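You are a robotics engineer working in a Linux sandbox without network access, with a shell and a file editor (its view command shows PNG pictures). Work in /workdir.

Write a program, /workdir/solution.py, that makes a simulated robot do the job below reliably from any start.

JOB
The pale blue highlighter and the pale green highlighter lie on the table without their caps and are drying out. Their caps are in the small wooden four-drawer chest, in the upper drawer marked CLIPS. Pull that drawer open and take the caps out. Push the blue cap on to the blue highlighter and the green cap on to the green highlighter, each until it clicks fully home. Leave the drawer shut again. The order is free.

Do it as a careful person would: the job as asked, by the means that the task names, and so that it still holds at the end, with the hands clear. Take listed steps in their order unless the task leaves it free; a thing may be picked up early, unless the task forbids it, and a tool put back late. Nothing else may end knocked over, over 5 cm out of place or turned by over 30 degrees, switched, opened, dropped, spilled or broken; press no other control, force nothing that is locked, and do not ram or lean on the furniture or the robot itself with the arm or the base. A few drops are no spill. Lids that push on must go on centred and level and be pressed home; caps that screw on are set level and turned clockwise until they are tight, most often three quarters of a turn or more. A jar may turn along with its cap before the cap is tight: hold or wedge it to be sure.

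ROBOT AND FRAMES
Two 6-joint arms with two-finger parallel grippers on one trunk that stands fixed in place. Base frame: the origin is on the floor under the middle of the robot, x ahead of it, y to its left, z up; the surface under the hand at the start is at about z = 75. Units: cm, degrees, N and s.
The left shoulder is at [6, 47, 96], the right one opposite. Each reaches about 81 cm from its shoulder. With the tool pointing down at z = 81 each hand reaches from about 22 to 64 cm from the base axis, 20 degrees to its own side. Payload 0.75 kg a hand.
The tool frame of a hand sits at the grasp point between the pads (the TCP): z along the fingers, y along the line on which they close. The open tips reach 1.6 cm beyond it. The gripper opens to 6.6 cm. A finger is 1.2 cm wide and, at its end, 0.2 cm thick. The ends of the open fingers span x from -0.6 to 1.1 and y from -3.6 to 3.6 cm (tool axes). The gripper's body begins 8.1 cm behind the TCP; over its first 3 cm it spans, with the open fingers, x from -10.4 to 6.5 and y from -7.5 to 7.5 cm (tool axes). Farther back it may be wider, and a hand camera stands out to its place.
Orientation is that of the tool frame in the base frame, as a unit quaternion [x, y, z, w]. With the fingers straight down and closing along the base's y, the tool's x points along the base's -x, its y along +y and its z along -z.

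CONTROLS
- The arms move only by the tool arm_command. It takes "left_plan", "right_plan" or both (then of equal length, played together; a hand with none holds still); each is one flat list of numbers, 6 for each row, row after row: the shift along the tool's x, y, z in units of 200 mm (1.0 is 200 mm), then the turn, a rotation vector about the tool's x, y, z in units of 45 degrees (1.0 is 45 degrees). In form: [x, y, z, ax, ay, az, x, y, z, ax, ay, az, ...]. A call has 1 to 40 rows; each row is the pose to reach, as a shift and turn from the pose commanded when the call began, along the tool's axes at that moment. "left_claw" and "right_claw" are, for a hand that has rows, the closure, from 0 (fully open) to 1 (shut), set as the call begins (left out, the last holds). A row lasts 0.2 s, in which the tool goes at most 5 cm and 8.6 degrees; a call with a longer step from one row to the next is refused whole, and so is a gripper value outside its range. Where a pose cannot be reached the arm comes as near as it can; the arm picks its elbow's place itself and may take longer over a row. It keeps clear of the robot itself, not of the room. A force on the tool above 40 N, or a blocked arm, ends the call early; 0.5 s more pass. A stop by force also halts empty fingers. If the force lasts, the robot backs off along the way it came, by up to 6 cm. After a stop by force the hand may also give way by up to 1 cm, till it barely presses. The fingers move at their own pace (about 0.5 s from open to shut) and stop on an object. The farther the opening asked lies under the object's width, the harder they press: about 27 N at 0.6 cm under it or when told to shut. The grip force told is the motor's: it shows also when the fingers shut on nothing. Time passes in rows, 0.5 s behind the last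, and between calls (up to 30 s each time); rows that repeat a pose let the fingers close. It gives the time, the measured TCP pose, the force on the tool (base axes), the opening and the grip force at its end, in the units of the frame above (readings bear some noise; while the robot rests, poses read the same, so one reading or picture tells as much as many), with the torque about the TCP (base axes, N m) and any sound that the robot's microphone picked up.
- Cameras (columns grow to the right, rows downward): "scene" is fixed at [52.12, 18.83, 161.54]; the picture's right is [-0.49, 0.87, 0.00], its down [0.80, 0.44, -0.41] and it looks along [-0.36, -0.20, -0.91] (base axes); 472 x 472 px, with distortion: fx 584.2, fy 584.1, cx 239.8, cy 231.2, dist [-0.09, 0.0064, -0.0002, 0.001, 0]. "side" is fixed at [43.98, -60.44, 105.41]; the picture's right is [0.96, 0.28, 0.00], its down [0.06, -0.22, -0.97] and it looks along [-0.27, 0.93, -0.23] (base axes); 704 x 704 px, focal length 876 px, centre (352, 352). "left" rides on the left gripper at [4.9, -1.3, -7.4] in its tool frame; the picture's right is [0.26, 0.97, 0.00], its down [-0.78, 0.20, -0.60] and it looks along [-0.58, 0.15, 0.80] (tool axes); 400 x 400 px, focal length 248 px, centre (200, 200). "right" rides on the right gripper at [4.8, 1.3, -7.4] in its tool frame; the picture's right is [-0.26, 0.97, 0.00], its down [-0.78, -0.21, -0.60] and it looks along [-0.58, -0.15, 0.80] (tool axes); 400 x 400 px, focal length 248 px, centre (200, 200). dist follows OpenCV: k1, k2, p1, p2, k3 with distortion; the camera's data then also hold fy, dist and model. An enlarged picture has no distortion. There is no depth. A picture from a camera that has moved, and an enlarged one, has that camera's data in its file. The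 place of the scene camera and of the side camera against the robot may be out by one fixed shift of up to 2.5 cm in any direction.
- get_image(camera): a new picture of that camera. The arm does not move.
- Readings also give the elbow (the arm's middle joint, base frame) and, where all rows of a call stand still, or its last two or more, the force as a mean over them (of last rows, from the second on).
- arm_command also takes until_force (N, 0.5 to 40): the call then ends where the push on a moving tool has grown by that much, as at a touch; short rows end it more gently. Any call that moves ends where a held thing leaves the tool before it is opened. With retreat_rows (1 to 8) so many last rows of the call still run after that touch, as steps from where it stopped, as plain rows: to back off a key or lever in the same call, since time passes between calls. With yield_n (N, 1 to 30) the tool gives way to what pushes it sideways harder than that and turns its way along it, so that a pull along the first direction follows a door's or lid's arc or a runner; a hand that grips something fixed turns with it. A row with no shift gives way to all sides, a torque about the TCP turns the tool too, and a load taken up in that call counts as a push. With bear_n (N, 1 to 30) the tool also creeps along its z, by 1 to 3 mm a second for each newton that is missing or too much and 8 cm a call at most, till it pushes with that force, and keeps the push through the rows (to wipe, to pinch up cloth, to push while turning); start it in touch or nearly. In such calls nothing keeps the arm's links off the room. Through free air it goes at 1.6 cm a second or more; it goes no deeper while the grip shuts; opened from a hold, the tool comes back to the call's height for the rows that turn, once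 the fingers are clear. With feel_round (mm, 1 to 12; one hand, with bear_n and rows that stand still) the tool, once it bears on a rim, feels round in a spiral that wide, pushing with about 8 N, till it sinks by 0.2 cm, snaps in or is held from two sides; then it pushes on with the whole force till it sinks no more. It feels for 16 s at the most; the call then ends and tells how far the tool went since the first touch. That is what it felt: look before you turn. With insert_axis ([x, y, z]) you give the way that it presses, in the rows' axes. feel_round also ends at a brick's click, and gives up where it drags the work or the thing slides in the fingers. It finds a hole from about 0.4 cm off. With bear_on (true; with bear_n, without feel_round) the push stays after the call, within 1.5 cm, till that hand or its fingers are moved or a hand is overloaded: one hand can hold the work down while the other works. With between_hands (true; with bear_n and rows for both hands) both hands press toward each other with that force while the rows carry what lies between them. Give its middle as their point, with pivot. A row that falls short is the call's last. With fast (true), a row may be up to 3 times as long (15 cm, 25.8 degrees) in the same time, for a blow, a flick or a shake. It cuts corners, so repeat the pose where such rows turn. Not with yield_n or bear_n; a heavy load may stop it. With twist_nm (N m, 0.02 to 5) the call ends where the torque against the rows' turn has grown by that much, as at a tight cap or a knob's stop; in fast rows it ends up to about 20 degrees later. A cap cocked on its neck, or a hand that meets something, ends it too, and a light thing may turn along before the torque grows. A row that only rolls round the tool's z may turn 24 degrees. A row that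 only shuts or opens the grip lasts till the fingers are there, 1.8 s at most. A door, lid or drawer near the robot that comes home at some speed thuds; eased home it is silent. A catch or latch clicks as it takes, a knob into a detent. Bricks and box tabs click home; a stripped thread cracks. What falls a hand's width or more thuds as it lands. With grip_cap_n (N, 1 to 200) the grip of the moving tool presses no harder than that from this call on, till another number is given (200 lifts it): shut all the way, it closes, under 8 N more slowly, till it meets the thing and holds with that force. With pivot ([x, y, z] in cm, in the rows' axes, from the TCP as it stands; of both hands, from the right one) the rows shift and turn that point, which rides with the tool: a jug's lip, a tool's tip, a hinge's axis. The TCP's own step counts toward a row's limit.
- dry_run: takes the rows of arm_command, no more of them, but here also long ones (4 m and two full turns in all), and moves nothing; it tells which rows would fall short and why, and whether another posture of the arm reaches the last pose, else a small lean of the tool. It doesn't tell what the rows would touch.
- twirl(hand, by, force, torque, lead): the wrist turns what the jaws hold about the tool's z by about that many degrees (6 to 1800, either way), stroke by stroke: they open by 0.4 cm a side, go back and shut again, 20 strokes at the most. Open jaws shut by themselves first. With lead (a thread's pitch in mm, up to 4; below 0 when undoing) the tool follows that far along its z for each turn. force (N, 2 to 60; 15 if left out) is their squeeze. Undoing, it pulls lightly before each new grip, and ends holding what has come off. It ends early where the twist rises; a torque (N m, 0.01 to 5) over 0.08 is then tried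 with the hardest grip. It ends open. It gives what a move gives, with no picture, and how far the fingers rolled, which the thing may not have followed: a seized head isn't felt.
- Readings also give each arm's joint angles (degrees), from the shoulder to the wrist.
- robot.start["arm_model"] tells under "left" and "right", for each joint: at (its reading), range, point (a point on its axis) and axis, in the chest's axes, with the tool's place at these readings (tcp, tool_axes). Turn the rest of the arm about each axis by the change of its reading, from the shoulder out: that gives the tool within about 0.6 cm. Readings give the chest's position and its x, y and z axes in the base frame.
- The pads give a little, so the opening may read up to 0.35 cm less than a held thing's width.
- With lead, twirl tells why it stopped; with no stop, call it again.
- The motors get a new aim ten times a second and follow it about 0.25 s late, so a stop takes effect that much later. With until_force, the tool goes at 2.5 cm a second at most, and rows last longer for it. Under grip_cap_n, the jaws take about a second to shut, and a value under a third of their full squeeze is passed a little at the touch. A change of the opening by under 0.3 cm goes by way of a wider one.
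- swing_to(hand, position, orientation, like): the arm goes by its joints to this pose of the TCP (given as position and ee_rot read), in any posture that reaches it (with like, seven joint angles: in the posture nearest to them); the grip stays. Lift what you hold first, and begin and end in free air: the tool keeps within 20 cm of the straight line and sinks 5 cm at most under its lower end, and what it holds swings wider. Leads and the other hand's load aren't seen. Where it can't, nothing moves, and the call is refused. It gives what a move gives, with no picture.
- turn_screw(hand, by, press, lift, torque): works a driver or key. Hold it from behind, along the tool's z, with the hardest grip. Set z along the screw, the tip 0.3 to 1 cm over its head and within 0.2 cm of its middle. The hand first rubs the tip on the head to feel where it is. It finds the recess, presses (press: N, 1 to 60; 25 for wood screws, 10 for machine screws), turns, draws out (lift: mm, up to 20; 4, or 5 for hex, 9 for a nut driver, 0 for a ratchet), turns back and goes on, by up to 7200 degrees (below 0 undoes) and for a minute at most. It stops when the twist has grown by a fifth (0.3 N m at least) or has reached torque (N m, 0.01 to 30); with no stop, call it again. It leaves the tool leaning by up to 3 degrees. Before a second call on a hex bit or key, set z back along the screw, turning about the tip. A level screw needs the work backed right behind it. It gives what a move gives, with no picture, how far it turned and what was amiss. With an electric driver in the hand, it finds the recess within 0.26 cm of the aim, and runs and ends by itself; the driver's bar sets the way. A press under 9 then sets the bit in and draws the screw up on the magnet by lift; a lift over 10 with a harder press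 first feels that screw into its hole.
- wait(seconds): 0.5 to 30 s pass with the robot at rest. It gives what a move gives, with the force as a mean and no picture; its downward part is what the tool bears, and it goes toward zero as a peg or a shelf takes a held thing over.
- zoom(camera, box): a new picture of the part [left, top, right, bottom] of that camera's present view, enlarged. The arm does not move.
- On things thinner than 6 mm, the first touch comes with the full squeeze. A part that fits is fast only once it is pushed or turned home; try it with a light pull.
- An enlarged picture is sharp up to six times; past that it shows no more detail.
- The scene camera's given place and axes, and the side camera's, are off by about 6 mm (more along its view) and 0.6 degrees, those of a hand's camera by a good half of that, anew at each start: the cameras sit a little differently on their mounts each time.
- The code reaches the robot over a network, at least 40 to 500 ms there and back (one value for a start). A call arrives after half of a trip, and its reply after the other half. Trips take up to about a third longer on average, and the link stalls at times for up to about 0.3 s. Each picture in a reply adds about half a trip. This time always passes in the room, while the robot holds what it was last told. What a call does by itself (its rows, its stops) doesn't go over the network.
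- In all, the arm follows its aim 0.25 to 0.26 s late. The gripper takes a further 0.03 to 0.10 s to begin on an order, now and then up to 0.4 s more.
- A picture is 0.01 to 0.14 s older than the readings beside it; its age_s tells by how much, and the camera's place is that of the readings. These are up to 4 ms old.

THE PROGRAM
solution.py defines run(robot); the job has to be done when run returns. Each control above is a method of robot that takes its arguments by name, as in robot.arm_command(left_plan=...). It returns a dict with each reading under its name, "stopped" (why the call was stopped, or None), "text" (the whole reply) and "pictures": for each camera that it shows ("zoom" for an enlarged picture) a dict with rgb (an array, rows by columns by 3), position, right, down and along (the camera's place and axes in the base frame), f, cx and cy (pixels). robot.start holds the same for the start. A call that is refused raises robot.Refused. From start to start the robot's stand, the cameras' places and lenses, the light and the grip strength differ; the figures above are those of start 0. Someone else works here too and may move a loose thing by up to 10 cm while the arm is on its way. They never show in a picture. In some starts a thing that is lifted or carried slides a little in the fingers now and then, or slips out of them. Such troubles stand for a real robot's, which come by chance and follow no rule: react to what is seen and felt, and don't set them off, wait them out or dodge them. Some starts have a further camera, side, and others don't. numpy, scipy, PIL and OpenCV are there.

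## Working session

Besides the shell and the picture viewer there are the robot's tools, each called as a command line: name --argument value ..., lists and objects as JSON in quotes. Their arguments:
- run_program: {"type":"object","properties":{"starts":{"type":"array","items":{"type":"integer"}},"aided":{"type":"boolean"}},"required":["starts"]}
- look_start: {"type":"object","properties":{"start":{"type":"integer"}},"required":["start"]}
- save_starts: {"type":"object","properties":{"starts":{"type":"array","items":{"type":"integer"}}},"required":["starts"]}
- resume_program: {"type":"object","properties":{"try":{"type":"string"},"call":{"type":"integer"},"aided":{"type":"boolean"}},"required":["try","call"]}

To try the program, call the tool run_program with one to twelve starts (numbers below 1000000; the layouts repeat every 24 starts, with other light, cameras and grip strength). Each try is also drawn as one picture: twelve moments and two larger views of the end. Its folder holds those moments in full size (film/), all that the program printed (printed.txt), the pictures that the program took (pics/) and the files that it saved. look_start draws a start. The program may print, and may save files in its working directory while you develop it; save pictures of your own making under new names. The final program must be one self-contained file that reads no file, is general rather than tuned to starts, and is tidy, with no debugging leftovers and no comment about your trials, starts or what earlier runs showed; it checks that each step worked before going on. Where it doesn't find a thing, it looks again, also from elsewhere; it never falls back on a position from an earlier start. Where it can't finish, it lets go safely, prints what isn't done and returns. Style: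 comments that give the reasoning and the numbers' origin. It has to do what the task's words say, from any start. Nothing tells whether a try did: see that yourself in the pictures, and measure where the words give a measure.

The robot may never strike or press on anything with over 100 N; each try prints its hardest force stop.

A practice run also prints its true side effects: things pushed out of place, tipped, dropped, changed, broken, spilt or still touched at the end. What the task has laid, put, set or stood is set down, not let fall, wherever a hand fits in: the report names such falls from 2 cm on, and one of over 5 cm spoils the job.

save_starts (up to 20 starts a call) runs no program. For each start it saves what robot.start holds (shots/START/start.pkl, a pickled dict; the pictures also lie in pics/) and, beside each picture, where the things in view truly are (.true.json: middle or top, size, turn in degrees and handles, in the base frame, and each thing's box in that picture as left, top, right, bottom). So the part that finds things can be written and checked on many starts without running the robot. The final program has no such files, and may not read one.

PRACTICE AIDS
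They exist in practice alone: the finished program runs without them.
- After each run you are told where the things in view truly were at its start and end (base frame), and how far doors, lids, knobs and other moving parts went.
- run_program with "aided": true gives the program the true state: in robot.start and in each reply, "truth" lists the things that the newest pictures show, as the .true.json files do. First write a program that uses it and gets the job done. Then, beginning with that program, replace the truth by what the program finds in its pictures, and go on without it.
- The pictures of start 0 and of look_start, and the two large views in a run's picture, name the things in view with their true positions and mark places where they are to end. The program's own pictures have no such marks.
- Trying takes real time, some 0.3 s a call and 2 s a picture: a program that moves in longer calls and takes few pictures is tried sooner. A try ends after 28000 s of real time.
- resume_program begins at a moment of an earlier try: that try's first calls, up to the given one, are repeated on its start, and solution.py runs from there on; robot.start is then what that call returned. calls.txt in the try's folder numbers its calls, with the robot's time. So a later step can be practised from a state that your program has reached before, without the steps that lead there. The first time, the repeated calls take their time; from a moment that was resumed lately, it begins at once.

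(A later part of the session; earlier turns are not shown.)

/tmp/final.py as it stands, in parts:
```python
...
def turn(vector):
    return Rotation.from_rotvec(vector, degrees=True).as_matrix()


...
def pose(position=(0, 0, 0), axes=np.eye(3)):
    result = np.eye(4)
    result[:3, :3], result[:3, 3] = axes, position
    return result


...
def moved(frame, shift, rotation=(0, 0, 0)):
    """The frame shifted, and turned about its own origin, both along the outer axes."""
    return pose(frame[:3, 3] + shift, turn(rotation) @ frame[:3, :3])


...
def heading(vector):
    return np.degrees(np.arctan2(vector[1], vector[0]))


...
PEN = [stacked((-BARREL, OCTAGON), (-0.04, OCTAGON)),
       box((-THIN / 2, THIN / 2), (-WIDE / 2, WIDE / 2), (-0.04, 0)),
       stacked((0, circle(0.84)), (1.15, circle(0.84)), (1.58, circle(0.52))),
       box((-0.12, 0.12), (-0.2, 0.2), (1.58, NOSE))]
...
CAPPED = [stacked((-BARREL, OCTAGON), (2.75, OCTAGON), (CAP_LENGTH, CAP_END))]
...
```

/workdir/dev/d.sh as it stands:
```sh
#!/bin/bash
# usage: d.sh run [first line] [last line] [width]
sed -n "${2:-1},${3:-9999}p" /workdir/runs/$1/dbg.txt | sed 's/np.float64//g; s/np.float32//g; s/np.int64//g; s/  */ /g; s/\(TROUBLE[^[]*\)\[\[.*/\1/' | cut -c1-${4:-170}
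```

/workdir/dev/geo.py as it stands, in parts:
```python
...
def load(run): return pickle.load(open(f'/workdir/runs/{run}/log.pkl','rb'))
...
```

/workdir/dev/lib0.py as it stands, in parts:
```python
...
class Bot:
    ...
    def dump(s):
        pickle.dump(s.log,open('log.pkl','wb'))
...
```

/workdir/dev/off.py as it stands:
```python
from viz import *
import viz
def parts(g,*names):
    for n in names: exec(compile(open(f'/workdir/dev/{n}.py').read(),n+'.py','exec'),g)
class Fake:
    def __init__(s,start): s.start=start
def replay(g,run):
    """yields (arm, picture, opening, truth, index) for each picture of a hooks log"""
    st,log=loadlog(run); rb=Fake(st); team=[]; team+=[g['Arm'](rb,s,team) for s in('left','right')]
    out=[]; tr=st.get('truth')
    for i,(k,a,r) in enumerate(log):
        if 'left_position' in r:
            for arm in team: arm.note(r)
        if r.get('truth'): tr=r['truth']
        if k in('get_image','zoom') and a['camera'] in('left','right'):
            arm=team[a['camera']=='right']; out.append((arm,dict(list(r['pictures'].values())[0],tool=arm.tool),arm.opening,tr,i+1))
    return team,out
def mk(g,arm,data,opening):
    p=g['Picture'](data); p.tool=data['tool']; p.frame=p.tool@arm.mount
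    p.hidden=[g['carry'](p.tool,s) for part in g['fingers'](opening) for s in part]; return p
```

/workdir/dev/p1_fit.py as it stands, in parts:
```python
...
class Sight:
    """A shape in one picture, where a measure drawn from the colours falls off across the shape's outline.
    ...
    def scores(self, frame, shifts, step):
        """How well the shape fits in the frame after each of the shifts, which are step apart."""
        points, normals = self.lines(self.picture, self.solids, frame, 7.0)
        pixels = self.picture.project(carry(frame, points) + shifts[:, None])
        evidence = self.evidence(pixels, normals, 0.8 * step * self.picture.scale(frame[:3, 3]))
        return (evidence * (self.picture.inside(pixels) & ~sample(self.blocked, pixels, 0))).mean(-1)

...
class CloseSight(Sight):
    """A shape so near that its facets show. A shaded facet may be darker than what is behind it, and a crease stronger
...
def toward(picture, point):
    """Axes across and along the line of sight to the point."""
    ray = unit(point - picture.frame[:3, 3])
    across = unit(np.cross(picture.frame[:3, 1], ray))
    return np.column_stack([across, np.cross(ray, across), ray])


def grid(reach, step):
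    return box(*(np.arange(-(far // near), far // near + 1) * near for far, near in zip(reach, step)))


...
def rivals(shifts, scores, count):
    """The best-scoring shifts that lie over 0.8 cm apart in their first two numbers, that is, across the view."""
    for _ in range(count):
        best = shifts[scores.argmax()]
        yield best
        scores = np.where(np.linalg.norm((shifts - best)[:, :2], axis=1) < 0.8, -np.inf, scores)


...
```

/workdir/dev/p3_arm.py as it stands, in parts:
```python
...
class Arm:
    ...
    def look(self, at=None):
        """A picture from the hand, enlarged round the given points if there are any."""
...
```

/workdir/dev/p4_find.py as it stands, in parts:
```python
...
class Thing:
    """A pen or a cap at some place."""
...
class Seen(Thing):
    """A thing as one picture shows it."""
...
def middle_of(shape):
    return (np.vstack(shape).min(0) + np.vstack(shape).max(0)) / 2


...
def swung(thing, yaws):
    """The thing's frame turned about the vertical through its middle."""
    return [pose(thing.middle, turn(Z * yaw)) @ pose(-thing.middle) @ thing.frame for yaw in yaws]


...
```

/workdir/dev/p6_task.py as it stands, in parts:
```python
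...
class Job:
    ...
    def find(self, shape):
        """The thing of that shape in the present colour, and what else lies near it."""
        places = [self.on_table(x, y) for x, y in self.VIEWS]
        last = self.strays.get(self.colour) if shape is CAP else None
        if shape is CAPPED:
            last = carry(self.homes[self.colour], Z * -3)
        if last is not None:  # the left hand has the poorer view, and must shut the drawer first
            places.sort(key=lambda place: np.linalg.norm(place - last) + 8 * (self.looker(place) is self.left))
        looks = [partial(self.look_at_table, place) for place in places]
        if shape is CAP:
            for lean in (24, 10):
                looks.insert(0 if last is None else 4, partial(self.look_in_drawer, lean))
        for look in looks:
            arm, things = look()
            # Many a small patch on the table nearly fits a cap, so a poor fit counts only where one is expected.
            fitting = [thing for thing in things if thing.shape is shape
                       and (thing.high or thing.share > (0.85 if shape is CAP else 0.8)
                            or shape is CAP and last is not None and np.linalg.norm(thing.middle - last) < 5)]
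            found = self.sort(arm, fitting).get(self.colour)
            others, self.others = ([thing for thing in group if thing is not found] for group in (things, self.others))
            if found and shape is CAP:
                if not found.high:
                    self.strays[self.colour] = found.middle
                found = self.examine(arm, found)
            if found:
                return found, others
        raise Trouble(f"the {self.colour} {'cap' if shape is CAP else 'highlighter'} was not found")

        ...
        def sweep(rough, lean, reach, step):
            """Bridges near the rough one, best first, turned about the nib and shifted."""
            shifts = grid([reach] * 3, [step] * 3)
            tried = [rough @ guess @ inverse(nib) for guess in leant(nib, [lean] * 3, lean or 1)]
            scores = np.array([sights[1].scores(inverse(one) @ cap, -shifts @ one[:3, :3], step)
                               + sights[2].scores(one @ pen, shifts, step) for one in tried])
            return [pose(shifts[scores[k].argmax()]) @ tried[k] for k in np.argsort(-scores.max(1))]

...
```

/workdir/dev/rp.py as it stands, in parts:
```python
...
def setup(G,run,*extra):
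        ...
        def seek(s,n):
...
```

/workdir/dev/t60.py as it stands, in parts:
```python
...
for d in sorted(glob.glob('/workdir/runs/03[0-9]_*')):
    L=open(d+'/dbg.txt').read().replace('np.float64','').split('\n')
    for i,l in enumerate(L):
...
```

```bash
cd /workdir; cp dev/final_036.py solution.py; d=$(ls -dt runs/* | head -1); echo $d; dev/d.sh $(basename $d) 1 400 150 | grep -v "^ *travel\|chest\|joint" | head -70
```

```text
runs/043_start222
[2 t=84] travel right 3.0 [(6.8)]
[5 t=88] table right 4 False [38.52 -9.24 76.23] [-0.01 1. -0.01] 1.0 49 -0.2
[5 t=88] table right 1 True [21.6 -5.48 75.54] [-0.2 -0.98 0. ] 0.72 18 0.02
[5 t=88] travel right 3.0 [(4.4)]
[8 t=94] table right 4 False [21.37 -8.15 75.79] [ 0.01 1. -0.01] 1.0 42 0.02
[8 t=94] rearrange 25 True
[8 t=94] station right [ -8.51 -24.01 0.94] [ 0.01 1. -0.01]
[8 t=94] travel left 3.0 [(3.3)]
[9 t=107] grip right [ 0.01 1. -0. ] [-0.34 0. -0.94] 2.9
[9 t=107] travel right 0.6 [(0.9)]
[12 t=110] realign [((21.9), array([0.07, 1.11, 1.49]), 90)] 6
[13 t=110] track [21.73 -8.07 77.97] 0.75 166 0.03
[14 t=117] TROUBLE it is no longer where it was seen 
[16 t=119] travel right 3.0 [(8.5)]
[19 t=123] table right 4 False [38.56 -9.23 76.21] [-0. 1. -0.01] 1.0 48 -0.18
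[19 t=123] travel right 3.0 [(7.8)]
[22 t=129] table right 4 False [21.41 -8.17 75.91] [ 0.01 1. -0.01] 1.0 42 0.01
[22 t=129] rearrange 25 True
[22 t=129] station right [ -8.51 -24.01 0.95] [ 0.01 1. -0.01]
[22 t=129] grip right [0.01 1. 0. ] [-0.34 0. -0.94] 2.9
[22 t=129] travel right 0.7 [(1.0)]
[25 t=142] realign [((28.1), array([-0.1 , 0.59, 1.06]), 90)] 5
[26 t=142] track [21.61 -7.18 77.8 ] 0.96 164 0.08
[29 t=151] track [21.63 -7.05 77.49] 1.0 145 0.06
[29 t=151] miss [-0.12 0.16 -5.03] 5 [-0.12 0.16 -0.03]
[32 t=155] track [21.5 -7.05 76.93] 0.94 159 0.05
[32 t=155] miss [-0.19 -0.18 -2.92] 2.5 [-0.19 -0.18 -0.42]
[35 t=158] track [21.44 -7.06 76.83] 0.95 165 0.05
[35 t=158] miss [-0.06 -0.12 -2.56] 2.5 [-0.06 -0.12 -0.06]
[38 t=161] track [22.24 -6.91 78.23] 0.75 247 0.04
[39 t=163] TROUBLE it is no longer where it was seen 
[40 t=164] travel right 0.1 [(0.4)]
[43 t=168] table right 4 False [38.52 -9.22 76.22] [-0.01 1. -0.01] 1.0 48 -0.18
[43 t=168] travel right 3.0 [(7.8)]
[46 t=175] table right 4 False [21.41 -8.23 75.82] [ 0.01 1. -0.01] 1.0 40 0.02
[46 t=175] rearrange 34 True
[46 t=175] station right [ -8.51 -24.01 0.94] [ 0.01 1. -0.01]
[46 t=175] grip right [-0.01 -1. -0. ] [-0.34 0. -0.94] 2.9000000000000004
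[46 t=175] travel right 0.7 [(1.0), (1.0)]
[50 t=195] realign [((30.2), array([-0.53, -0.39, -0. ]), 0)] 13
[51 t=195] track [20.9 -8.55 75.62] 0.99 140 0.05
[54 t=202] track [20.75 -8.6 75.46] 0.99 138 0.06
[54 t=202] miss [-0.05 0.02 -5.01] 5 [-0.05 0.02 -0.01]
[57 t=206] track [20.65 -8.44 75.34] 0.96 153 0.07
[57 t=206] miss [ 0.17 0.36 -2.35] 2.5 [0.17 0.36 0.15]
[60 t=208] track [20.63 -8.49 75.32] 0.96 158 0.06
[60 t=208] miss [-0.05 -0.09 -2.5 ] 2.5 [-0.05 -0.09 -0. ]
[63 t=212] track [20.63 -8.64 75.4 ] 0.97 156 0.06
[63 t=212] miss [ 0.01 -0.36 -0.3 ] 0 [ 0.01 -0.36 -0.3 ]
[66 t=215] track [20.63 -8.63 75.38] 0.95 151 0.06
[66 t=215] miss [-0.03 -0.36 -0.31] 0 [-0.03 -0.36 -0.31]
[69 t=218] track [20.63 -8.64 75.38] 0.97 152 0.06
[69 t=218] miss [-0.03 -0.37 -0.31] 0 [-0.03 -0.37 -0.31]
[70 t=220] shut 1.25
[71 t=222] travel right 2.0 [(2.3)]
[74 t=224] held right [-0.23 -0.03 0.11 -1.15 -3.29 -0.92] [0.58 0.58] [262]
[80 t=236] put 3.0 [ 0.07 0.14 -0.3 -0. -0.04 0.04]
[83 t=241] travel right 3.0 [(4.0)]
[86 t=250] table right 4 False [38.54 -9.26 76.18] [-0.01 1. -0.01] 1.0 47 -0.2
[86 t=250] table right 4 False [26.02 -6.63 75.6 ] [0.02 1. 0.01] 1.0 45 0.03
[86 t=250] grip right [0.08 0.94 0.34] [-0.16 0.35 -0.93] 3.4
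[86 t=250] travel right 3.0 [(4.5)]
[89 t=256] realign [((31.3), array([-0.52, 0.31, -0.27]), 0)] 8
[90 t=256] track [25.37 -5.99 74.46] 0.9 146 0.02
[93 t=264] track [25.22 -6.13 74.65] 0.85 146 0.02
[93 t=264] miss [-0.14 0.78 -4.89] 5 [-0.24 -0.34 -0.02]
[96 t=267] track [25.09 -6.09 74.56] 0.81 158 0.04
[96 t=267] miss [-0.11 0.49 -2.62] 2.5 [-0.16 -0.08 -0.19]
[98 t=271] TROUBLE something is in the fingers' way 
[99 t=272] travel right 3.0 [(3.3)]
```

```bash
cd /workdir/dev; cat t83.py; echo ------; cat t84.py; echo -----; cat rp.py; grep -h realign ../runs/04[23]_*/dbg.txt ../runs/039_*/dbg.txt | sed 's/np.float64//g' | awk '{print}' | grep -c ", 90)"; grep -h realign ../runs/04[23]_*/dbg.txt ../runs/039_*/dbg.txt | wc -l
```

```text
# which obstacle and which part of the hand limit the room
import sys,re
from rp import *
G=globals()
name=sys.argv[1]
j,rb,log=setup(G,name); G['dbg']=lambda *a:None
txt=open(f'/workdir/runs/{name}/dbg.txt').read()
n=int(re.search(r'\[(\d+) t=\d+\] cap \[',txt)[1]); rb.seek(n); j.held={}; j.colour='blue'; j.out=10.9; j.setbacks=1
names='stand chest lowknobs top1 top2 front knob under wallR wallL floor'.split()
for x,y in ((3,0),(5.5,0),(5.5,2.5),(8,-2.5)):
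  for yaw in (0,30,60,90):
    mid=carry(j.drawer,(x,y,DRAWER_FLOOR+.6))
    thing=Thing(CAP,pose(mid,turn(Z*(yaw+heading(j.chest[:3,0])))@turn(Y*90))@pose(-middle_of(CAP)))
    obstacles=j.obstacles()+[table(thing.corners[:,2].min()-.65)]
    res=[]
    for tool,width,worth in grips(thing,False):
        tools=[moved(tool,way_up(tool)*up) for up in (0,1.5,3,6)]; P=hand_points(width+.9)
        res.append((room(tools,P,obstacles),tool,tools,P,width))
    free,tool,tools,P,width=max(res,key=lambda r:r[0])
    per=[room(tools,P,[o]) for o in obstacles]; ks=np.argsort(per)[:3]
    pt=min(P,key=lambda p:room(tools,[p],[obstacles[ks[0]]]))
    print((x,y),yaw,round(free,2),'w',width,'x',(inverse(j.chest)@tool)[:3,0].round(1),'z',(inverse(j.chest)@tool)[:3,2].round(1),[(names[k],round(float(per[k]),2)) for k in ks],pt.round(1))
------
import sys,re,time
from rp import *
G=globals()
name='037_start203'
j,rb,log=setup(G,name); G['dbg']=lambda *a:None
txt=open(f'/workdir/runs/{name}/dbg.txt').read()
n=int(re.search(r'\[(\d+) t=\d+\] cap \[',txt)[1]); rb.seek(n); j.held={}; j.colour='blue'; j.out=10.9; j.setbacks=1
pens=[(np.array(m[1].split(),float),np.array(m[2].split(),float)) for m in re.finditer(r'table right 4 False \[(.*?)\] \[(.*?)\]',txt)][:2]
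j.pens=dict(zip(COLOURS,[Thing(PEN,pose(p,turn(Z*heading(a))@turn(Y*90))@pose(-middle_of(PEN))) for p,a in pens])); j.others=[]
for yaw in (54,152):
    mid=carry(j.drawer,(6.3,0,DRAWER_FLOOR+.6))
    thing=Thing(CAP,pose(mid,turn(Z*yaw)@turn(Y*90))@pose(-middle_of(CAP)))
    t0=time.time(); holds=list(islice(j.good_grips(j.left,thing,[],False),20)); t1=time.time()
    places=list(j.free_places(thing,SHARED)); t2=time.time()
    print(yaw,'holds',len(holds),[( (thing.frame@g)[:3,0].round(1),(thing.frame@g)[:3,2].round(1)) for g,o in holds[:4]],'places',len(places),round(t1-t0),round(t2-t1))
    ok=[]; r=0
    for p in places[::3]:
        for g,o in holds[:3]:
            if room([p.frame@g],hand_points(4),j.obstacles())>1:
                r+=1
                if j.left.reaches(p.frame@g,.2): ok.append((p.middle[:2].round().tolist(),round(heading(p.frame[:3,2])))); break
    print(' room ok',r,'reach ok',len(ok),ok[:12],round(time.time()-t2))
    rows={}
    for p in places:
        if p.middle[1]<-12: continue
        for g,o in holds[:3]:
            rm=room([p.frame@g],hand_points(4),j.obstacles())
            if rm>0.3:
                rt=j.left.route(p.frame@g,5.,True)
                s=-9 if rt is None else min(j.left.spare(rt[1][-1][0]),abs(rt[1][-1][0][4])/30)
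                k=tuple(p.middle[:2].round().tolist()); rows[k]=max(rows.get(k,(-9,0)),(round(float(s),2),round(float(rm),1)))
    print(' ',sorted(rows.items(),key=lambda e:e[0][1]))
-----
"""replays a hooks log: pictures are served in order, arm readings follow"""
from off import *
import os,shutil
def setup(G,run,*extra):
    parts(G,'p0_geom','p1_fit','p2_shapes','p3_arm','p4_find','p5_plan','p6_task',*extra); G.setdefault('run',None); parts(G,'hooks')
    st,log=loadlog(run); os.makedirs('/tmp/rp',exist_ok=True); os.chdir('/tmp/rp'); shutil.rmtree('dbg',ignore_errors=True)
    class Rb:
        start=st; n=0
        def seek(s,n):
            for k,a,r in log[:n-1]:
                if 'left_position' in r:
                    for arm in j.team: arm.note(r)
            s.n=n-1
            f=f'/workdir/runs/{run}/state.pkl'
            if os.path.exists(f):
                S=pickle.load(open(f,'rb')); t=S[min(k for k in S if k>=n)]
                for a,m in zip(j.team,t['mounts']): a.mount=m
                j.held={a:([G['PEN'],G['CAP'],G['CAPPED']][t['held'][a.side][0]],t['held'][a.side][1]) for a in j.team if a.side in t['held']}
                j.bridge,j.twist,j.chest,j.out=t['bridge'],t['twist'],t['chest'],t['out']
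        def _pic(s,camera,**kw):
            while not(log[s.n][0] in('zoom','get_image') and log[s.n][1]['camera']==camera): s.n+=1
            r=log[s.n][2]; s.n+=1
            if r.get('truth'): G['TRUTH']['now']=r['truth']
            d=list(r['pictures'].values())[0]; return {'pictures':{'zoom':d,camera:d}}
        zoom=get_image=_pic
        def wait(s,**k): return {}
    rb=Rb(); j=G['Job'](rb); G['dbg']=lambda *a: print(rb.n,' '.join(' '.join(map(str,a)).split()))
    return j,rb,log
2
79
```

```bash
cd /workdir/dev; cat p1_fit.py; sed -n 1,53p p2_shapes.py; grep -n "class Thing" -A48 p4_find.py
```

```text
# ---------------------------------------------------------------- pictures and the fit of shapes to their edges

class Picture:
    """A picture of a hand's camera, which has no distortion; .frame has the columns right, down, along and place."""

    def __init__(self, data):
        u, _, v = np.linalg.svd(np.column_stack([data["right"], data["down"], data["along"]]))
        self.frame = pose(data["position"], u @ v)
        self.f, self.centre = data["f"], np.array([data["cx"], data["cy"]])
        self.rgb = np.asarray(data["rgb"], np.float32)
        self.size = len(self.rgb)
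        self.hidden = []  # convex solids that hide what lies behind them, in the frame's outer axes

    def without(self, solids):
        result = copy.copy(self)
        result.hidden = self.hidden + list(solids)
        return result

    def project(self, points):
        local = (np.asarray(points, float) - self.frame[:3, 3]) @ self.frame[:3, :3]
        return local[..., :2] / np.maximum(local[..., 2:], 0.5) * self.f + self.centre

    def scale(self, point):
        """How many px a cm comes to at that point."""
        return self.f / np.linalg.norm(point - self.frame[:3, 3])

    def inside(self, pixels, margin=0):
        return ((pixels > margin) & (pixels < self.size - margin)).all(-1)

    def mask(self, solids, grow=0):
        result = np.zeros((self.size, self.size), np.uint8)
        for solid in solids:
            hull = cv2.convexHull(np.round((self.project(solid) - 0.5) * 8).astype(np.int32))
            cv2.fillConvexPoly(result, hull, 1, shift=3)
        kernel = cv2.getStructuringElement(cv2.MORPH_ELLIPSE, (2 * abs(grow) + 1,) * 2)
        return (cv2.dilate if grow > 0 else cv2.erode)(result, kernel) > 0

    def resample(self, image, points):
        """What the image (of this picture's size) shows at a grid of points in space; 0 outside it."""
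        pixels = (self.project(points) - 0.5).astype(np.float32)
        return cv2.remap(image.astype(np.float32), pixels[..., 0], pixels[..., 1], cv2.INTER_LINEAR)


def sample(image, pixels, order=1):
    return map_coordinates(image, [pixels[..., 1] - 0.5, pixels[..., 0] - 0.5], order=order, mode="nearest")


def outline(picture, solids, frame, spacing=4.0):
    """Points on the outline of convex solids given in the frame, with their outward normals in the picture."""
    hulls = []
    for solid in solids:
        pixels = picture.project(carry(frame, solid))
        order = cv2.convexHull(pixels.astype(np.float32), returnPoints=False).ravel()
        side = np.roll(pixels[order], -1, 0) - pixels[order]
        length = np.linalg.norm(side, axis=1) + 1e-9
        hulls.append((solid[order], pixels[order], np.c_[side[:, 1], -side[:, 0]] / length[:, None], length))
    points, normals = [], []
    for corners, _, normal, length in hulls:
        ends = np.cumsum(length)
        along = np.arange(spacing / 2, ends[-1], max(spacing, ends[-1] / 600))
        k = np.searchsorted(ends, along)
        share = 1 - (ends[k] - along) / length[k]
        local = corners[k] + share[:, None] * (np.roll(corners, -1, 0)[k] - corners[k])
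        pixels = picture.project(carry(frame, local))
        free = np.ones(len(k), bool)
        for other, other_pixels, other_normal, _ in hulls:
            if other is not corners:
                free &= ((pixels[:, None] - other_pixels) * other_normal).sum(-1).max(1) > 1.5
        points.append(local[free])
        normals.append(normal[k][free])
    return np.vstack(points), np.vstack(normals)


def wireframe(picture, solids, frame, spacing=4.0):
    """Like outline, but with the visible creases between facets too."""
    camera = carry(inverse(frame), picture.frame[:3, 3])
    hulls, ends = [ConvexHull(solid) for solid in solids], []
    for hull in hulls:
        facet, corner = np.nonzero(hull.neighbors > np.arange(len(hull.neighbors))[:, None])
        pair = hull.equations[[facet, hull.neighbors[facet, corner]]]
        facing = (pair @ np.r_[camera, 1] > 0).sum(0)
        shown = (facing == 1) | (facing == 2) & ((pair[0, :, :3] * pair[1, :, :3]).sum(1) < 0.87)  # 30 degrees
        ends.append(hull.points[hull.simplices[facet[:, None], (corner[:, None] + (1, 2)) % 3]][shown])
    ends = np.vstack(ends)
    side = np.diff(picture.project(carry(frame, ends)), axis=1)[:, 0]
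    length = np.linalg.norm(side, axis=1) + 1e-9
    total = np.cumsum(length)
    along = np.arange(spacing / 2, total[-1], max(spacing, total[-1] / 1200))
    k = np.searchsorted(total, along)
    points = ends[k, 1] + ((total[k] - along) / length[k])[:, None] * (ends[k, 0] - ends[k, 1])
    free = np.ones(len(k), bool)
    for hull in hulls:  # a point is hidden if its line of sight enters a solid, taken a hair smaller, before it
        near, far = (at @ hull.equations[:, :3].T + hull.equations[:, 3] + 0.01 for at in (camera, points))
        share = near / np.where(near == far, 1e-9, near - far)
        free &= np.where(near > far, share, 0).max(1) > np.where(near <= far, share, 1).min(1).clip(max=1)
    return points[free], (side[:, ::-1] * (1, -1) / length[:, None])[k][free]


class Sight:
    """A shape in one picture, where a measure drawn from the colours falls off across the shape's outline.

    A fall counts as an edge from contrast (per px) on; that is set a little above the grain of that measure.
    """

    lines = staticmethod(outline)

    def __init__(self, picture, solids, measure, contrast, margin=3):
        self.picture, self.solids, self.contrast = picture, solids, contrast
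        self.image = measure(cv2.GaussianBlur(picture.rgb, (0, 0), 0.8))
        self.blocked = picture.mask(picture.hidden, margin)

    def fall(self, lines, side):
        """How steeply the measure falls along lines of points half a pixel apart, averaged to both sides."""
        profile = sum(sample(self.image, lines + k * side) for k in (-1, 0, 1)) / 3
        return -2 * gaussian_filter1d(profile, 1.5, axis=1, order=1, mode="nearest")

    def edges(self, frame, reach):
        """The shape's points in view, their normals, where the steepest fall near each lies, and if it is clear."""
        points, normals = self.lines(self.picture, self.solids, frame)
        pixels = self.picture.project(carry(frame, points))
        keep = self.picture.inside(pixels, 3) & ~sample(self.blocked, pixels, 0)
        points, normals, pixels = points[keep], normals[keep], pixels[keep]
        steps = np.arange(-reach - 2, reach + 2.01, 0.5)
        across = pixels[:, None] + steps[:, None] * normals[:, None]
        fall = self.fall(across, normals[:, None, ::-1] * (1.5, -1.5))
        fall[sample(self.blocked, across, 0) | ~self.picture.inside(across, 1)] = 0
        peak = (fall >= np.roll(fall, 1, 1)) & (fall >= np.roll(fall, -1, 1)) & (np.abs(steps) <= reach)
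        score = fall * peak * (1 - 0.5 * (steps / reach) ** 2)
        best, rows = np.clip(score.argmax(1), 1, len(steps) - 2), np.arange(len(points))
        before, top, after = (fall[rows, best + k] for k in (-1, 0, 1))
        offset = steps[best] + np.clip(0.25 * (before - after) / np.minimum(before - 2 * top + after, -1e-9), -0.5, 0.5)
        return points, normals, pixels + offset[:, None] * normals, (score[rows, best] > 0) & (top > self.contrast)

    def evidence(self, pixels, normals, blur):
        """How much each pixel looks like an edge with that normal, give or take blur pixels."""
        across = normals * max(2.5, blur)
        fall = sample(self.image, pixels - across, 0) - sample(self.image, pixels + across, 0)
        return np.clip(fall, 0, 20 * self.contrast)

    def scores(self, frame, shifts, step):
        """How well the shape fits in the frame after each of the shifts, which are step apart."""
        points, normals = self.lines(self.picture, self.solids, frame, 7.0)
        pixels = self.picture.project(carry(frame, points) + shifts[:, None])
        evidence = self.evidence(pixels, normals, 0.8 * step * self.picture.scale(frame[:3, 3]))
        return (evidence * (self.picture.inside(pixels) & ~sample(self.blocked, pixels, 0))).mean(-1)

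    def sweep(self, guesses, axes, reach, step):
        """The guesses, best first, each shifted along the axes by up to reach (three numbers) to where it fits best."""
        shifts = grid(reach, step) @ axes.T
        scores = np.array([self.scores(guess, shifts, min(step)) for guess in guesses])
        return [moved(guesses[k], shifts[scores[k].argmax()]) for k in np.argsort(-scores.max(1))]


class CloseSight(Sight):
    """A shape so near that its facets show. A shaded facet may be darker than what is behind it, and a crease stronger
    than the outline beside it; so all edges are modelled, and any change of colour across them counts."""

    lines = staticmethod(wireframe)

    def __init__(self, picture, solids):
        super().__init__(picture, solids, lambda rgb: np.stack([brightness(rgb), 1.5 * coolness(rgb)]), 0.012)
        self.blocked |= cv2.erode((picture.rgb.min(-1) > 240).astype(np.uint8), np.ones((9, 9))) > 0  # overexposed
        self.maps = {}

    def fall(self, lines, side):
        profiles = [sum(sample(image, lines + k * side) for k in (-1, 0, 1)) / 3 for image in self.image]
        return 2 * np.linalg.norm(gaussian_filter1d(np.array(profiles), 1.5, axis=2, order=1, mode="nearest"), axis=0)

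    def edge_maps(self, size):
        """For each of 12 directions, the edges that face that way, widened by size px; weak ones count nearly fully."""
        down, right = np.gradient([cv2.GaussianBlur(image, (0, 0), 0.8) for image in self.image], axis=(1, 2))
        whole, maps = np.sqrt((right ** 2 + down ** 2).sum(0)) + 1e-9, []
        for way in np.arange(12) * np.pi / 12:
            part = np.linalg.norm(right * np.cos(way) + down * np.sin(way), axis=0)
            edges = ((part / whole) ** 8 * whole ** 2 / (whole ** 2 + 0.025 ** 2)).astype(np.float32)
            maps.append(cv2.GaussianBlur(cv2.dilate(edges, np.ones((size // 2 * 2 + 1,) * 2)), (0, 0), size / 2))
        return np.array(maps)

    def evidence(self, pixels, normals, blur):
        size = int(np.clip(round(blur), 1, 6))
        if size not in self.maps:
            self.maps[size] = self.edge_maps(size)
        column, row = np.clip(pixels, 0, self.picture.size - 1).astype(int).transpose(2, 0, 1)
        way = np.round(np.arctan2(normals[:, 1], normals[:, 0]) * 12 / np.pi).astype(int) % 12
        return self.maps[size][way, row, column] - 0.15  # a point in view with no edge at it counts against


def toward(picture, point):
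    """Axes across and along the line of sight to the point."""
    ray = unit(point - picture.frame[:3, 3])
    across = unit(np.cross(picture.frame[:3, 1], ray))
    return np.column_stack([across, np.cross(ray, across), ray])


def grid(reach, step):
    return box(*(np.arange(-(far // near), far // near + 1) * near for far, near in zip(reach, step)))


def leant(frame, reach, step):
    """The frame turned about its own axes in all ways, by up to reach (three numbers)."""
    return [nudged(frame, np.r_[0, 0, 0, lean]) for lean in grid(reach, [step] * 3)]


def rivals(shifts, scores, count):
    """The best-scoring shifts that lie over 0.8 cm apart in their first two numbers, that is, across the view."""
    for _ in range(count):
        best = shifts[scores.argmax()]
        yield best
        scores = np.where(np.linalg.norm((shifts - best)[:, :2], axis=1) < 0.8, -np.inf, scores)


def best_of(fits, enough):
    """The fit with the most points for it over those against it; or the first that is good enough and well in view."""
    tried = []
    for fit in fits:
        tried.append(fit)
        if fit.overall > enough and fit.seen.sum() > 0.7 * tried[0].seen.sum():
            return fit
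    return max(tried, key=lambda fit: fit.seen.sum() * (fit.overall - 0.4))


class Fit:
    """Finds the numbers x that lay shapes on their edges.

    place(x) gives one frame for each sight; spread is how far each number is expected to lie from 0. For each
    sight .seen counts its outline points in view and .share tells which part of them has an edge within 1.5 px.
    That share is the test of every find: a right fit has 0.8 or more, less where shade or glare takes an edge away.
    """

    EDGE_NOISE = 2.0  # px; well over one point's scatter, since neighbours along an edge err together

    def __init__(self, sights, place, spread, reaches, start=None):
        spread = np.asarray(spread, float)
        x = np.zeros(len(spread)) if start is None else np.array(start, float)
        for reach in reaches:
            edges = [sight.edges(frame, reach) for sight, frame in zip(sights, place(x))]

            def misses(values):
                return np.concatenate([
                    ((sight.picture.project(carry(frame, points)) - found) * normals).sum(1)
                    for sight, frame, (points, normals, found, _) in zip(sights, place(values), edges)])

            clear = np.concatenate([edge[3] for edge in edges])
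            miss = misses(x)
            slope = np.column_stack([(misses(x + step) - miss) / 1e-3 for step in np.diag(spread * 1e-3)])
            step = np.zeros(len(x))
            for width in np.geomspace(1.5 * reach, max(1.0, reach / 4), 6):  # stray edges lose their weight by and by
                weight = clear / (1 + ((miss + slope @ step) / width) ** 2) ** 2 / max(self.EDGE_NOISE, reach / 2) ** 2
                normal = slope.T @ (weight[:, None] * slope) + np.eye(len(x))
                step = -np.linalg.solve(normal, slope.T @ (weight * miss) + x / spread)
            x = x + step * spread
        good = np.split(clear & (np.abs(misses(x)) < 1.5), np.cumsum([len(edge[0]) for edge in edges])[:-1])
        self.x, self.frames = x, place(x)
        self.seen = np.array([len(part) for part in good])
        self.share = np.array([part.sum() / max(len(part), 1) for part in good])
        self.overall = self.share @ self.seen / max(self.seen.sum(), 1)


def fit_near(sight, guess, spread):
    """The fit of one shape from a guess that is within a few px."""
    return Fit([sight], lambda x: [nudged(guess, x)], spread, (6, 4, 3, 3))


def brightness(rgb):
    return np.log(rgb.mean(-1) + 12)


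def darkness(rgb):
    return -brightness(rgb)


def blueness(rgb):
    """Wood and brass reflect little blue, so paper and pale plastic stand out against them in it."""
    return np.log(rgb[..., 2] + 12)


def woodness(rgb):
    """Red less blue, against the brightness round about: a ratio pixel by pixel would shift blurred edges."""
    return (rgb[..., 0] - rgb[..., 2]) / cv2.GaussianBlur(rgb[..., 0] + rgb[..., 2] + 20, (0, 0), 8)


def coolness(rgb):
    """Pale blue and pale green against wood, however each is shaded."""
    return np.log((rgb[..., 1] + rgb[..., 2]) / 2 + 8) - np.log(rgb[..., 0] + 8)


def narrowing(picture, point, slack):
    """Reaches for a fit, in px: from what a slack of so many cm comes to at that point, down to 3."""
    return np.r_[np.geomspace(max(slack * picture.scale(point), 3), 3, 6), 3]

# ---------------------------------------------------------------- shapes (measured in enlarged pictures)

TABLE = 75.0  # as the robot's data give it


def box(xs, ys, zs):
    return np.array([(x, y, z) for x in xs for y in ys for z in zs], float)


def cube(half):
    return box(*[(-half, half)] * 3)


def stacked(*sections):
    """A convex solid through cross-sections, each given as (z, corners in x and y)."""
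    return np.array([(x, y, z) for z, corners in sections for x, y in corners])


def circle(diameter):
    around = np.radians(np.arange(0, 360, 15))
    return diameter / 2 * np.c_[np.cos(around), np.sin(around)]


def octagon(*corners):
    return [(i * x, j * y) for x, y in corners for i in (-1, 1) for j in (-1, 1)]


# Pen and cap share one frame once the cap is home: its origin is at the pen's shoulder and the cap's mouth, z runs
# from the pen's tail to the cap's closed end, x across the thin way and y across the wide way.
THIN, WIDE, BARREL, NOSE, CAP_LENGTH = 1.2, 1.5, 9.05, 2.13, 3.6
OCTAGON, CAP_END = octagon((THIN / 2, 0.34), (0.26, WIDE / 2)), octagon((0.42, 0.55), (0.18, WIDE / 2))
FACETS = (0, 40, 90, -40)  # the ways in which the octagon's pairs of flats face
PEN = [stacked((-BARREL, OCTAGON), (-0.04, OCTAGON)),
       box((-THIN / 2, THIN / 2), (-WIDE / 2, WIDE / 2), (-0.04, 0)),
       stacked((0, circle(0.84)), (1.15, circle(0.84)), (1.58, circle(0.52))),
       box((-0.12, 0.12), (-0.2, 0.2), (1.58, NOSE))]
CAP = [stacked((0, OCTAGON), (2.75, OCTAGON), (CAP_LENGTH, CAP_END))]
CAPPED = [stacked((-BARREL, OCTAGON), (2.75, OCTAGON), (CAP_LENGTH, CAP_END))]

# The chest's frame has its origin at the foot of the front's middle, x into the chest, y to the left and z up.
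CHEST = box((0, 15), (-12.5, 12.5), (0, 15))
COLUMN, ROW = 6.1, 7.2  # the drawers lie this far to either side of the middle, and this far above each other
LABEL_Z, KNOB_Z = 12.88, 10.5  # of the upper drawers: the label's middle and that of the knob's head
LABEL = box((-0.08,), (-2.5, 2.5), (-0.75, 0.75))
LABELS = [LABEL + (0, y, z) for y in (-COLUMN, COLUMN) for z in (LABEL_Z, LABEL_Z - ROW)]
TRAVEL, DRAWER_FLOOR = 11.0, 8.2
FRONT, TRAY = box((0, 0.65), (-5.7, 5.7), (7.85, 14.3)), box((0.65, 12), (-5.5, 5.5), (7.85, 13.5))
RIMS, TOP = [box((0.65, 12), (5.1 * side, 5.5 * side), (13.5,)) for side in (-1, 1)], CHEST[1::2]  # lit from above

TIP = np.array([0.42, 0.0, 1.61])  # the middle of the fingers' ends in the tool frame


123:class Thing:
124-    """A pen or a cap at some place."""
125-
126-    def __init__(self, shape, frame, tint=np.nan):
127-        self.shape, self.frame, self.tint = shape, frame, tint
128-        self.middle, self.bounds = carry(frame, middle_of(shape)), (frame, np.vstack(shape))
129-        self.corners = carry(*self.bounds)
130-        self.high = self.middle[2] > TABLE + DRAWER_FLOOR / 2  # in the drawer, not on the table
131-
132-
133-class Seen(Thing):
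134-    """A thing as one picture shows it."""
135-
136-    def __init__(self, sight, guess, spread, slack):
137-        picture, shape = sight.picture, sight.solids
138-        middle = pose(middle_of(shape))
139-        self.fit = Fit([sight], lambda x: [nudged(guess @ middle, x) @ inverse(middle)], spread,
140-                       narrowing(picture, carry(guess, middle[:3, 3]), slack))
141-        super().__init__(shape, self.fit.frames[0])
142-        self.share, self.seen = self.fit.share[0], self.fit.seen[0]
143-        rim = picture.project(carry(self.frame, outline(picture, shape, self.frame)[0]))
144-        self.whole = self.seen > 0.88 * len(rim) and picture.inside(rim, 5).all()  # else its ends cannot be told apart
145-        body = picture.rgb[picture.mask([carry(self.frame, shape[0])], -1) & ~sight.blocked]
146-        body = body[body.max(-1) < 250]  # overexposed parts have lost their hue
147-        self.tint = np.log(body[:, 2].sum() / body[:, 1].sum()) if len(body) > 8 else np.nan  # blue over green
148-
149-
150-def middle_of(shape):
151-    return (np.vstack(shape).min(0) + np.vstack(shape).max(0)) / 2
152-
153-
154-def upright(frame):
155-    return abs(frame[2, 2]) > 0.7
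156-
157-
158-def end_for_end(shape):
159-    return pose(middle_of(shape), turn(X * 180)) @ pose(-middle_of(shape))
160-
161-
162-def swung(thing, yaws):
163-    """The thing's frame turned about the vertical through its middle."""
164-    return [pose(thing.middle, turn(Z * yaw)) @ pose(-thing.middle) @ thing.frame for yaw in yaws]
165-
166-
167-LYING = [turn(Z * yaw) @ turn(Y * 90) for yaw in range(0, 360, 6)]
168-STANDING = [turn(Z * yaw) for yaw in range(0, 180, 30)]
169-
170-
171-def inner_points(shape):
```

```bash
cd /workdir/dev; nproc; cat > t93.py <<'E'
# both rolls for each realign of a pen, against the truth
import sys,re,pickle,os
from rp import *
G=globals()
name=sys.argv[1]
txt=open(f'/workdir/runs/{name}/dbg.txt').read().replace('np.float64','').split('\n')
j,rb,log=setup(G,name); G['dbg']=lambda *a:None; G['show']=lambda *a:None
V=lambda s: np.array(s.replace(',',' ').split(),float)
tables=[]; rows=[]
for i,l in enumerate(txt):
    m=re.match(r'\[(\d+) t=\d+\] table (\w+) (\d) (\w+) \[(.*?)\] \[(.*?)\] (\S+) (\S+) (\S+)',l)
    if m: tables.append((int(m[1]),m[2],m[3],m[4],V(m[5]),V(m[6]),float(m[9])))
    m=re.match(r'\[(\d+) t=\d+\] realign \[\(.*?array\(\[(.*?)\]',l)
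    if not m: continue
    n=int(m[1]); t=re.match(r'\[(\d+) t=\d+\] track \[(.*?)\]',txt[i+1])
    if not t: continue
    last=[e for e in tables if e[0]==tables[-1][0]]
    e=min(last,key=lambda e:np.linalg.norm(e[4]+V(m[2])-V(t[2])))
    if e[3]=='True': continue
    shape=PEN if e[2]=='4' else CAPPED
    thing=Thing(shape,pose(e[4],turn(Z*heading(e[5]))@turn(Y*90))@pose(-middle_of(shape)),e[6])
    arm=j.right if log[n-1][1]['camera']=='right' else j.left
    rb.seek(n); picture=arm.look(); tr=[t for t in TRUTH.get('now',[]) if t['name']=='highlighter']
    zoomed=arm.look(thing.corners)
    if not tr: continue
    tz=min(tr,key=lambda t:np.linalg.norm(np.array(t['centre'])-e[4]))['centre'][2]
    sight=Sight(picture,shape,brightness,0.02)
    shifts,axes=grid((6,6,0),(0.25,0.25,1)),toward(picture,thing.middle)
    riv=list(rivals(shifts,sight.scores(thing.frame,shifts@axes.T,0.5),8)); res={}
    for r in (0,90):
        roll=pose(axes=turn(Z*r)); tried=[]
        for shift in riv:
            near=Thing(shape,moved(thing.frame,axes@shift)@roll)
            guess=sight.sweep(swung(near,range(-9,10,3)),toward(picture,near.middle),(1.2,1.2,2),(0.12,0.12,0.5))[0]
            f=Seen(sight,guess,[1,1,1,5,3,3],0.4)
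            if f.share>0.75 and abs(f.tint-thing.tint)<0.15:
                s=f.middle-thing.middle; tried.append((f.seen*(f.share-0.6)-abs(s[2]),s,f.share,f.seen))
        if not tried: res[r]=None; continue
        sc,s,sh,se=max(tried,key=lambda e:e[0])
        th=Thing(shape,moved(thing.frame,s)@roll)
        s2=Sight(zoomed,shape,brightness,0.02)
        g=s2.sweep(swung(th,(-4,0,4)),toward(zoomed,th.middle),[1.2]*3,(0.08,0.08,0.3))[0]
        f=Seen(s2,g,[1,1,1,3,3,0.1],0.3)
        c=Seen(CloseSight(zoomed,shape),f.frame,[1,1,1,3,3,0.1],0.2)
        res[r]=(sc,s[2],sh,se,f.share,f.seen,f.middle[2]-thing.middle[2],c.share,c.middle[2]-thing.middle[2])
    rows.append((name,n,tz,e[4][2],res))
pickle.dump(rows,open(f'/tmp/roll_{name}.pkl','wb'))
E
rm -f /tmp/roll_*; ls -d ../runs/03[2789]_* ../runs/04[23]_* | xargs -n1 basename | OMP_NUM_THREADS=1 OPENBLAS_NUM_THREADS=1 timeout 550 xargs -P 8 -n1 python3 t93.py 2>&1 | tail -5; ls /tmp/roll_* | wc -l
cat > t94.py <<'E'
import pickle,glob,numpy as np
rows=sum((pickle.load(open(f,'rb')) for f in sorted(glob.glob('/tmp/roll_*.pkl'))),[])
print(len(rows))
flat=[r for r in rows if r[2]<75.65 and r[4][0] and r[4][90]]
A=np.array([r[4][0] for r in flat]); B=np.array([r[4][90] for r in flat])
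np.set_printoptions(precision=2,suppress=True,linewidth=200)
print('score dz share seen | tshare tseen tdz | cshare cdz')
for q in (0,2,10,50,90,98,100): print(q,np.percentile(A,q,axis=0),np.percentile(B,q,axis=0))
for r in rows:
    a,b=r[4][0],r[4][90]
    if r[2]>75.65 or a is None or (b is not None and (b[0]>a[0]-3 or abs(b[6])<abs(a[6])+0.5)):
        print(r[0],r[1],r[2],r[3],None if a is None else np.array(a),None if b is None else np.array(b))
E
python3 t94.py
```

```text
2
                      ^^^^^^^^^^^^^^^^^^^^^^^^^^^
  File "p3_arm.py", line 30, in __init__
    for r in (0,90):
    
KeyError: 'left'
54
159
score dz share seen | tshare tseen tdz | cshare cdz
0 [ 21.85  -0.66   0.86  76.     0.84 128.    -0.8    0.71  -0.64] [ 12.02  -1.35   0.75  74.     0.61 124.    -1.71   0.44  -1.93]
2 [ 24.71  -0.53   0.88  78.54   0.86 136.    -0.62   0.74  -0.5 ] [ 12.36   0.03   0.76  82.54   0.63 158.08   2.23   0.48   2.45]
10 [ 31.11  -0.36   0.99  80.     0.98 138.    -0.34   0.8   -0.25] [ 13.25   1.81   0.77  89.     0.66 161.     2.56   0.58   2.9 ]
50 [ 32.82   0.     1.    83.     1.   141.    -0.06   0.9    0.03] [ 15.93   2.83   0.79  97.     0.69 165.     3.15   0.68   3.44]
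90 [ 34.54   0.39   1.    88.     1.   150.6    0.39   0.95   0.43] [ 19.77   3.39   0.84 103.     0.71 175.     3.72   0.74   3.89]
98 [ 36.52   0.77   1.    92.     1.   182.     0.81   0.96   0.86] [ 22.82   3.83   0.88 107.     0.74 200.     4.03   0.79   4.18]
100 [ 42.41   1.77   1.   107.     1.   187.     1.63   0.97   1.95] [ 40.67   4.56   0.97 120.     0.95 215.     4.98   0.91   5.11]
032_start122 161 75.6 75.87 [ 30.76   0.84   1.    79.     0.99 128.     0.88   0.89   1.1 ] [ 14.35   0.25   0.77  84.     0.72 134.     0.37   0.62   0.44]
038_start210 92 75.7 75.48 [ 30.74   0.26   0.96  85.     0.94 134.    -0.71   0.85  -0.64] [ 30.36   0.64   0.96  85.     0.68 161.     2.39   0.7    2.62]
038_start210 203 75.7 75.43 [ 22.6   -1.8    0.94  71.     0.83 129.    -3.33   0.88  -3.14] [ 29.33   0.67   0.97  80.     0.94 154.     0.61   0.93   0.66]
038_start210 216 75.7 75.56 [ 19.78  -2.82   0.91  74.     0.83 126.    -4.89   0.9   -4.12] [ 32.67   0.33   0.99  85.     0.84 146.    -1.2    0.9    0.37]
038_start210 236 75.7 75.52 [ 23.53  -2.27   0.96  72.     0.84 122.    -4.89   0.9   -4.45] [ 30.43   0.17   0.99  79.     0.84 144.    -1.22   0.87   0.38]
038_start210 258 75.7 75.44 [ 19.72  -2.28   0.89  75.     0.83 121.    -4.66   0.89  -4.17] [ 32.27   0.33   0.99  84.     0.86 147.    -0.86   0.88   0.52]
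038_start210 274 75.7 75.52 [ 20.65  -1.95   0.91  74.     0.85 118.    -4.69   0.89  -4.27] [ 31.15   0.25   0.99  81.     0.86 141.    -1.04   0.86   0.38]
038_start210 290 75.7 75.5 [ 23.74  -2.06   0.96  72.     0.82 127.    -4.72   0.88  -4.23] [ 29.29   0.31   0.97  79.     0.84 148.    -1.15   0.88   0.43]
038_start210 310 75.7 75.55 [ 24.21  -1.99   0.96  73.     0.82 123.    -5.     0.9   -4.41] [ 30.36   0.24   0.99  79.     0.84 146.    -1.06   0.89   0.39]
038_start210 329 75.7 75.54 [ 23.29  -1.91   0.95  73.     0.83 120.    -4.75   0.91  -4.17] [ 29.37   0.23   0.97  79.     0.85 143.    -0.96   0.86   0.38]
038_start217 162 75.6 75.64 [ 42.41   0.39   1.   107.     1.   187.     0.42   0.96   0.54] [ 40.67   3.33   0.97 120.     0.95 215.     3.67   0.91   3.75]
```

```bash
cd /workdir/dev; sed -i "s|st,log=loadlog(run); os.makedirs|st,log=loadlog(run); st=st if 'left' in st.get('pictures',{}) else loadlog('039_'+run.split('_')[1])[0]; os.makedirs|" rp.py; rm /tmp/roll_*; python3 t93.py 043_start222 2>&1 | tail -3; python3 - <<'E'
import pickle,numpy as np
np.set_printoptions(precision=2,suppress=True,linewidth=200)
for r in pickle.load(open('/tmp/roll_043_start222.pkl','rb')):
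    a,b=r[4][0],r[4][90]; print(r[0],r[1],r[2],r[3],None if a is None else np.array(a),None if b is None else np.array(b))
E
dev=/workdir/runs/043_start222; ls $dev/dbg | head -50 | tr '\n' ' '; ./d.sh 043_start222 1 400 150 | tail -22
```

```text
043_start222 12 75.6 75.79 [ 16.38  -0.82   0.84  73.     0.92 156.    -0.33   0.86  -0.35] [ 21.89   1.51   0.91  76.     0.75 166.     2.18   0.66   2.43]
043_start222 25 75.6 75.91 [ 27.67  -1.13   1.    72.     0.97 152.    -0.54   0.89  -0.53] [ 28.12   1.08   0.97  78.     0.96 165.     1.92   0.79   2.03]
043_start222 50 75.6 75.82 [ 30.1   -0.1    0.99  78.     0.99 140.    -0.2    0.93  -0.18] [ 20.89   2.51   0.84  96.     0.79 158.     2.88   0.69   3.17]
043_start222 89 75.7 75.6 [ 31.33  -0.27   0.96  89.     0.9  145.    -1.14   0.81  -0.51] [ 23.43   1.77   0.86  98.     0.8  168.     1.73   0.52   1.89]
043_start222 105 75.7 75.51 [ 32.99   0.01   0.97  90.     0.91 135.    -0.82   0.86  -0.4 ] [ 20.81   2.19   0.83 100.     0.82 154.     1.89   0.53   2.14]
001_pen.jpg 002_pen.jpg 003_pen.jpg 004_track.jpg 005_pen.jpg 006_pen.jpg 007_track.jpg 008_track.jpg 009_track.jpg 010_track.jpg 011_track.jpg 012_pen.jpg 013_pen.jpg 014_track.jpg 015_track.jpg 016_track.jpg 017_track.jpg 018_track.jpg 019_track.jpg 020_track.jpg 021_held.jpg 022_pen.jpg 023_pen.jpg 024_track.jpg 025_track.jpg 026_track.jpg 027_pen.jpg 028_pen.jpg 029_track.jpg 030_track.jpg 031_track.jpg [86 t=250] grip right [0.08 0.94 0.34] [-0.16 0.35 -0.93] 3.4
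[86 t=250] travel right 3.0 [(4.5)]
[89 t=256] realign [((31.3), array([-0.52, 0.31, -0.27]), 0)] 8
[90 t=256] track [25.37 -5.99 74.46] 0.9 146 0.02
[93 t=264] track [25.22 -6.13 74.65] 0.85 146 0.02
[93 t=264] miss [-0.14 0.78 -4.89] 5 [-0.24 -0.34 -0.02]
[96 t=267] track [25.09 -6.09 74.56] 0.81 158 0.04
[96 t=267] miss [-0.11 0.49 -2.62] 2.5 [-0.16 -0.08 -0.19]
[98 t=271] TROUBLE something is in the fingers' way 
[99 t=272] travel right 3.0 [(3.3)]
[102 t=276] table right 4 False [38.53 -9.25 76.22] [-0.01 1. -0.01] 1.0 48 -0.19
[102 t=276] table right 4 False [25.98 -6.68 75.51] [0.02 1. 0.01] 0.98 46 0.03
[102 t=276] grip right [0.11 0.86 0.49] [-0.14 0.5 -0.85] 3.4
[102 t=276] travel right 2.9 [(3.2)]
[105 t=283] realign [((33.0), array([-0.53, 0.09, 0.01]), 0)] 8
[106 t=283] track [25.34 -6.1 74.69] 0.91 134 0.04
[109 t=290] track [25.15 -6.14 74.55] 0.92 136 0.04
[109 t=290] miss [-0.29 1.36 -5.15] 5 [-0.48 -0.22 -0.41]
[112 t=294] track [25.05 -6.06 74.53] 0.85 158 0.06
[112 t=294] miss [ 0.05 0.69 -2.53] 2.5 [-0.04 -0.1 -0.16]
[113 t=296] STOP stopped in row 4 (right hand): the force on the tool passed its limit at 40 N (the readings are from after the stop); the commanded p
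[114 t=298] TROUBLE something is in the fingers' way 
```

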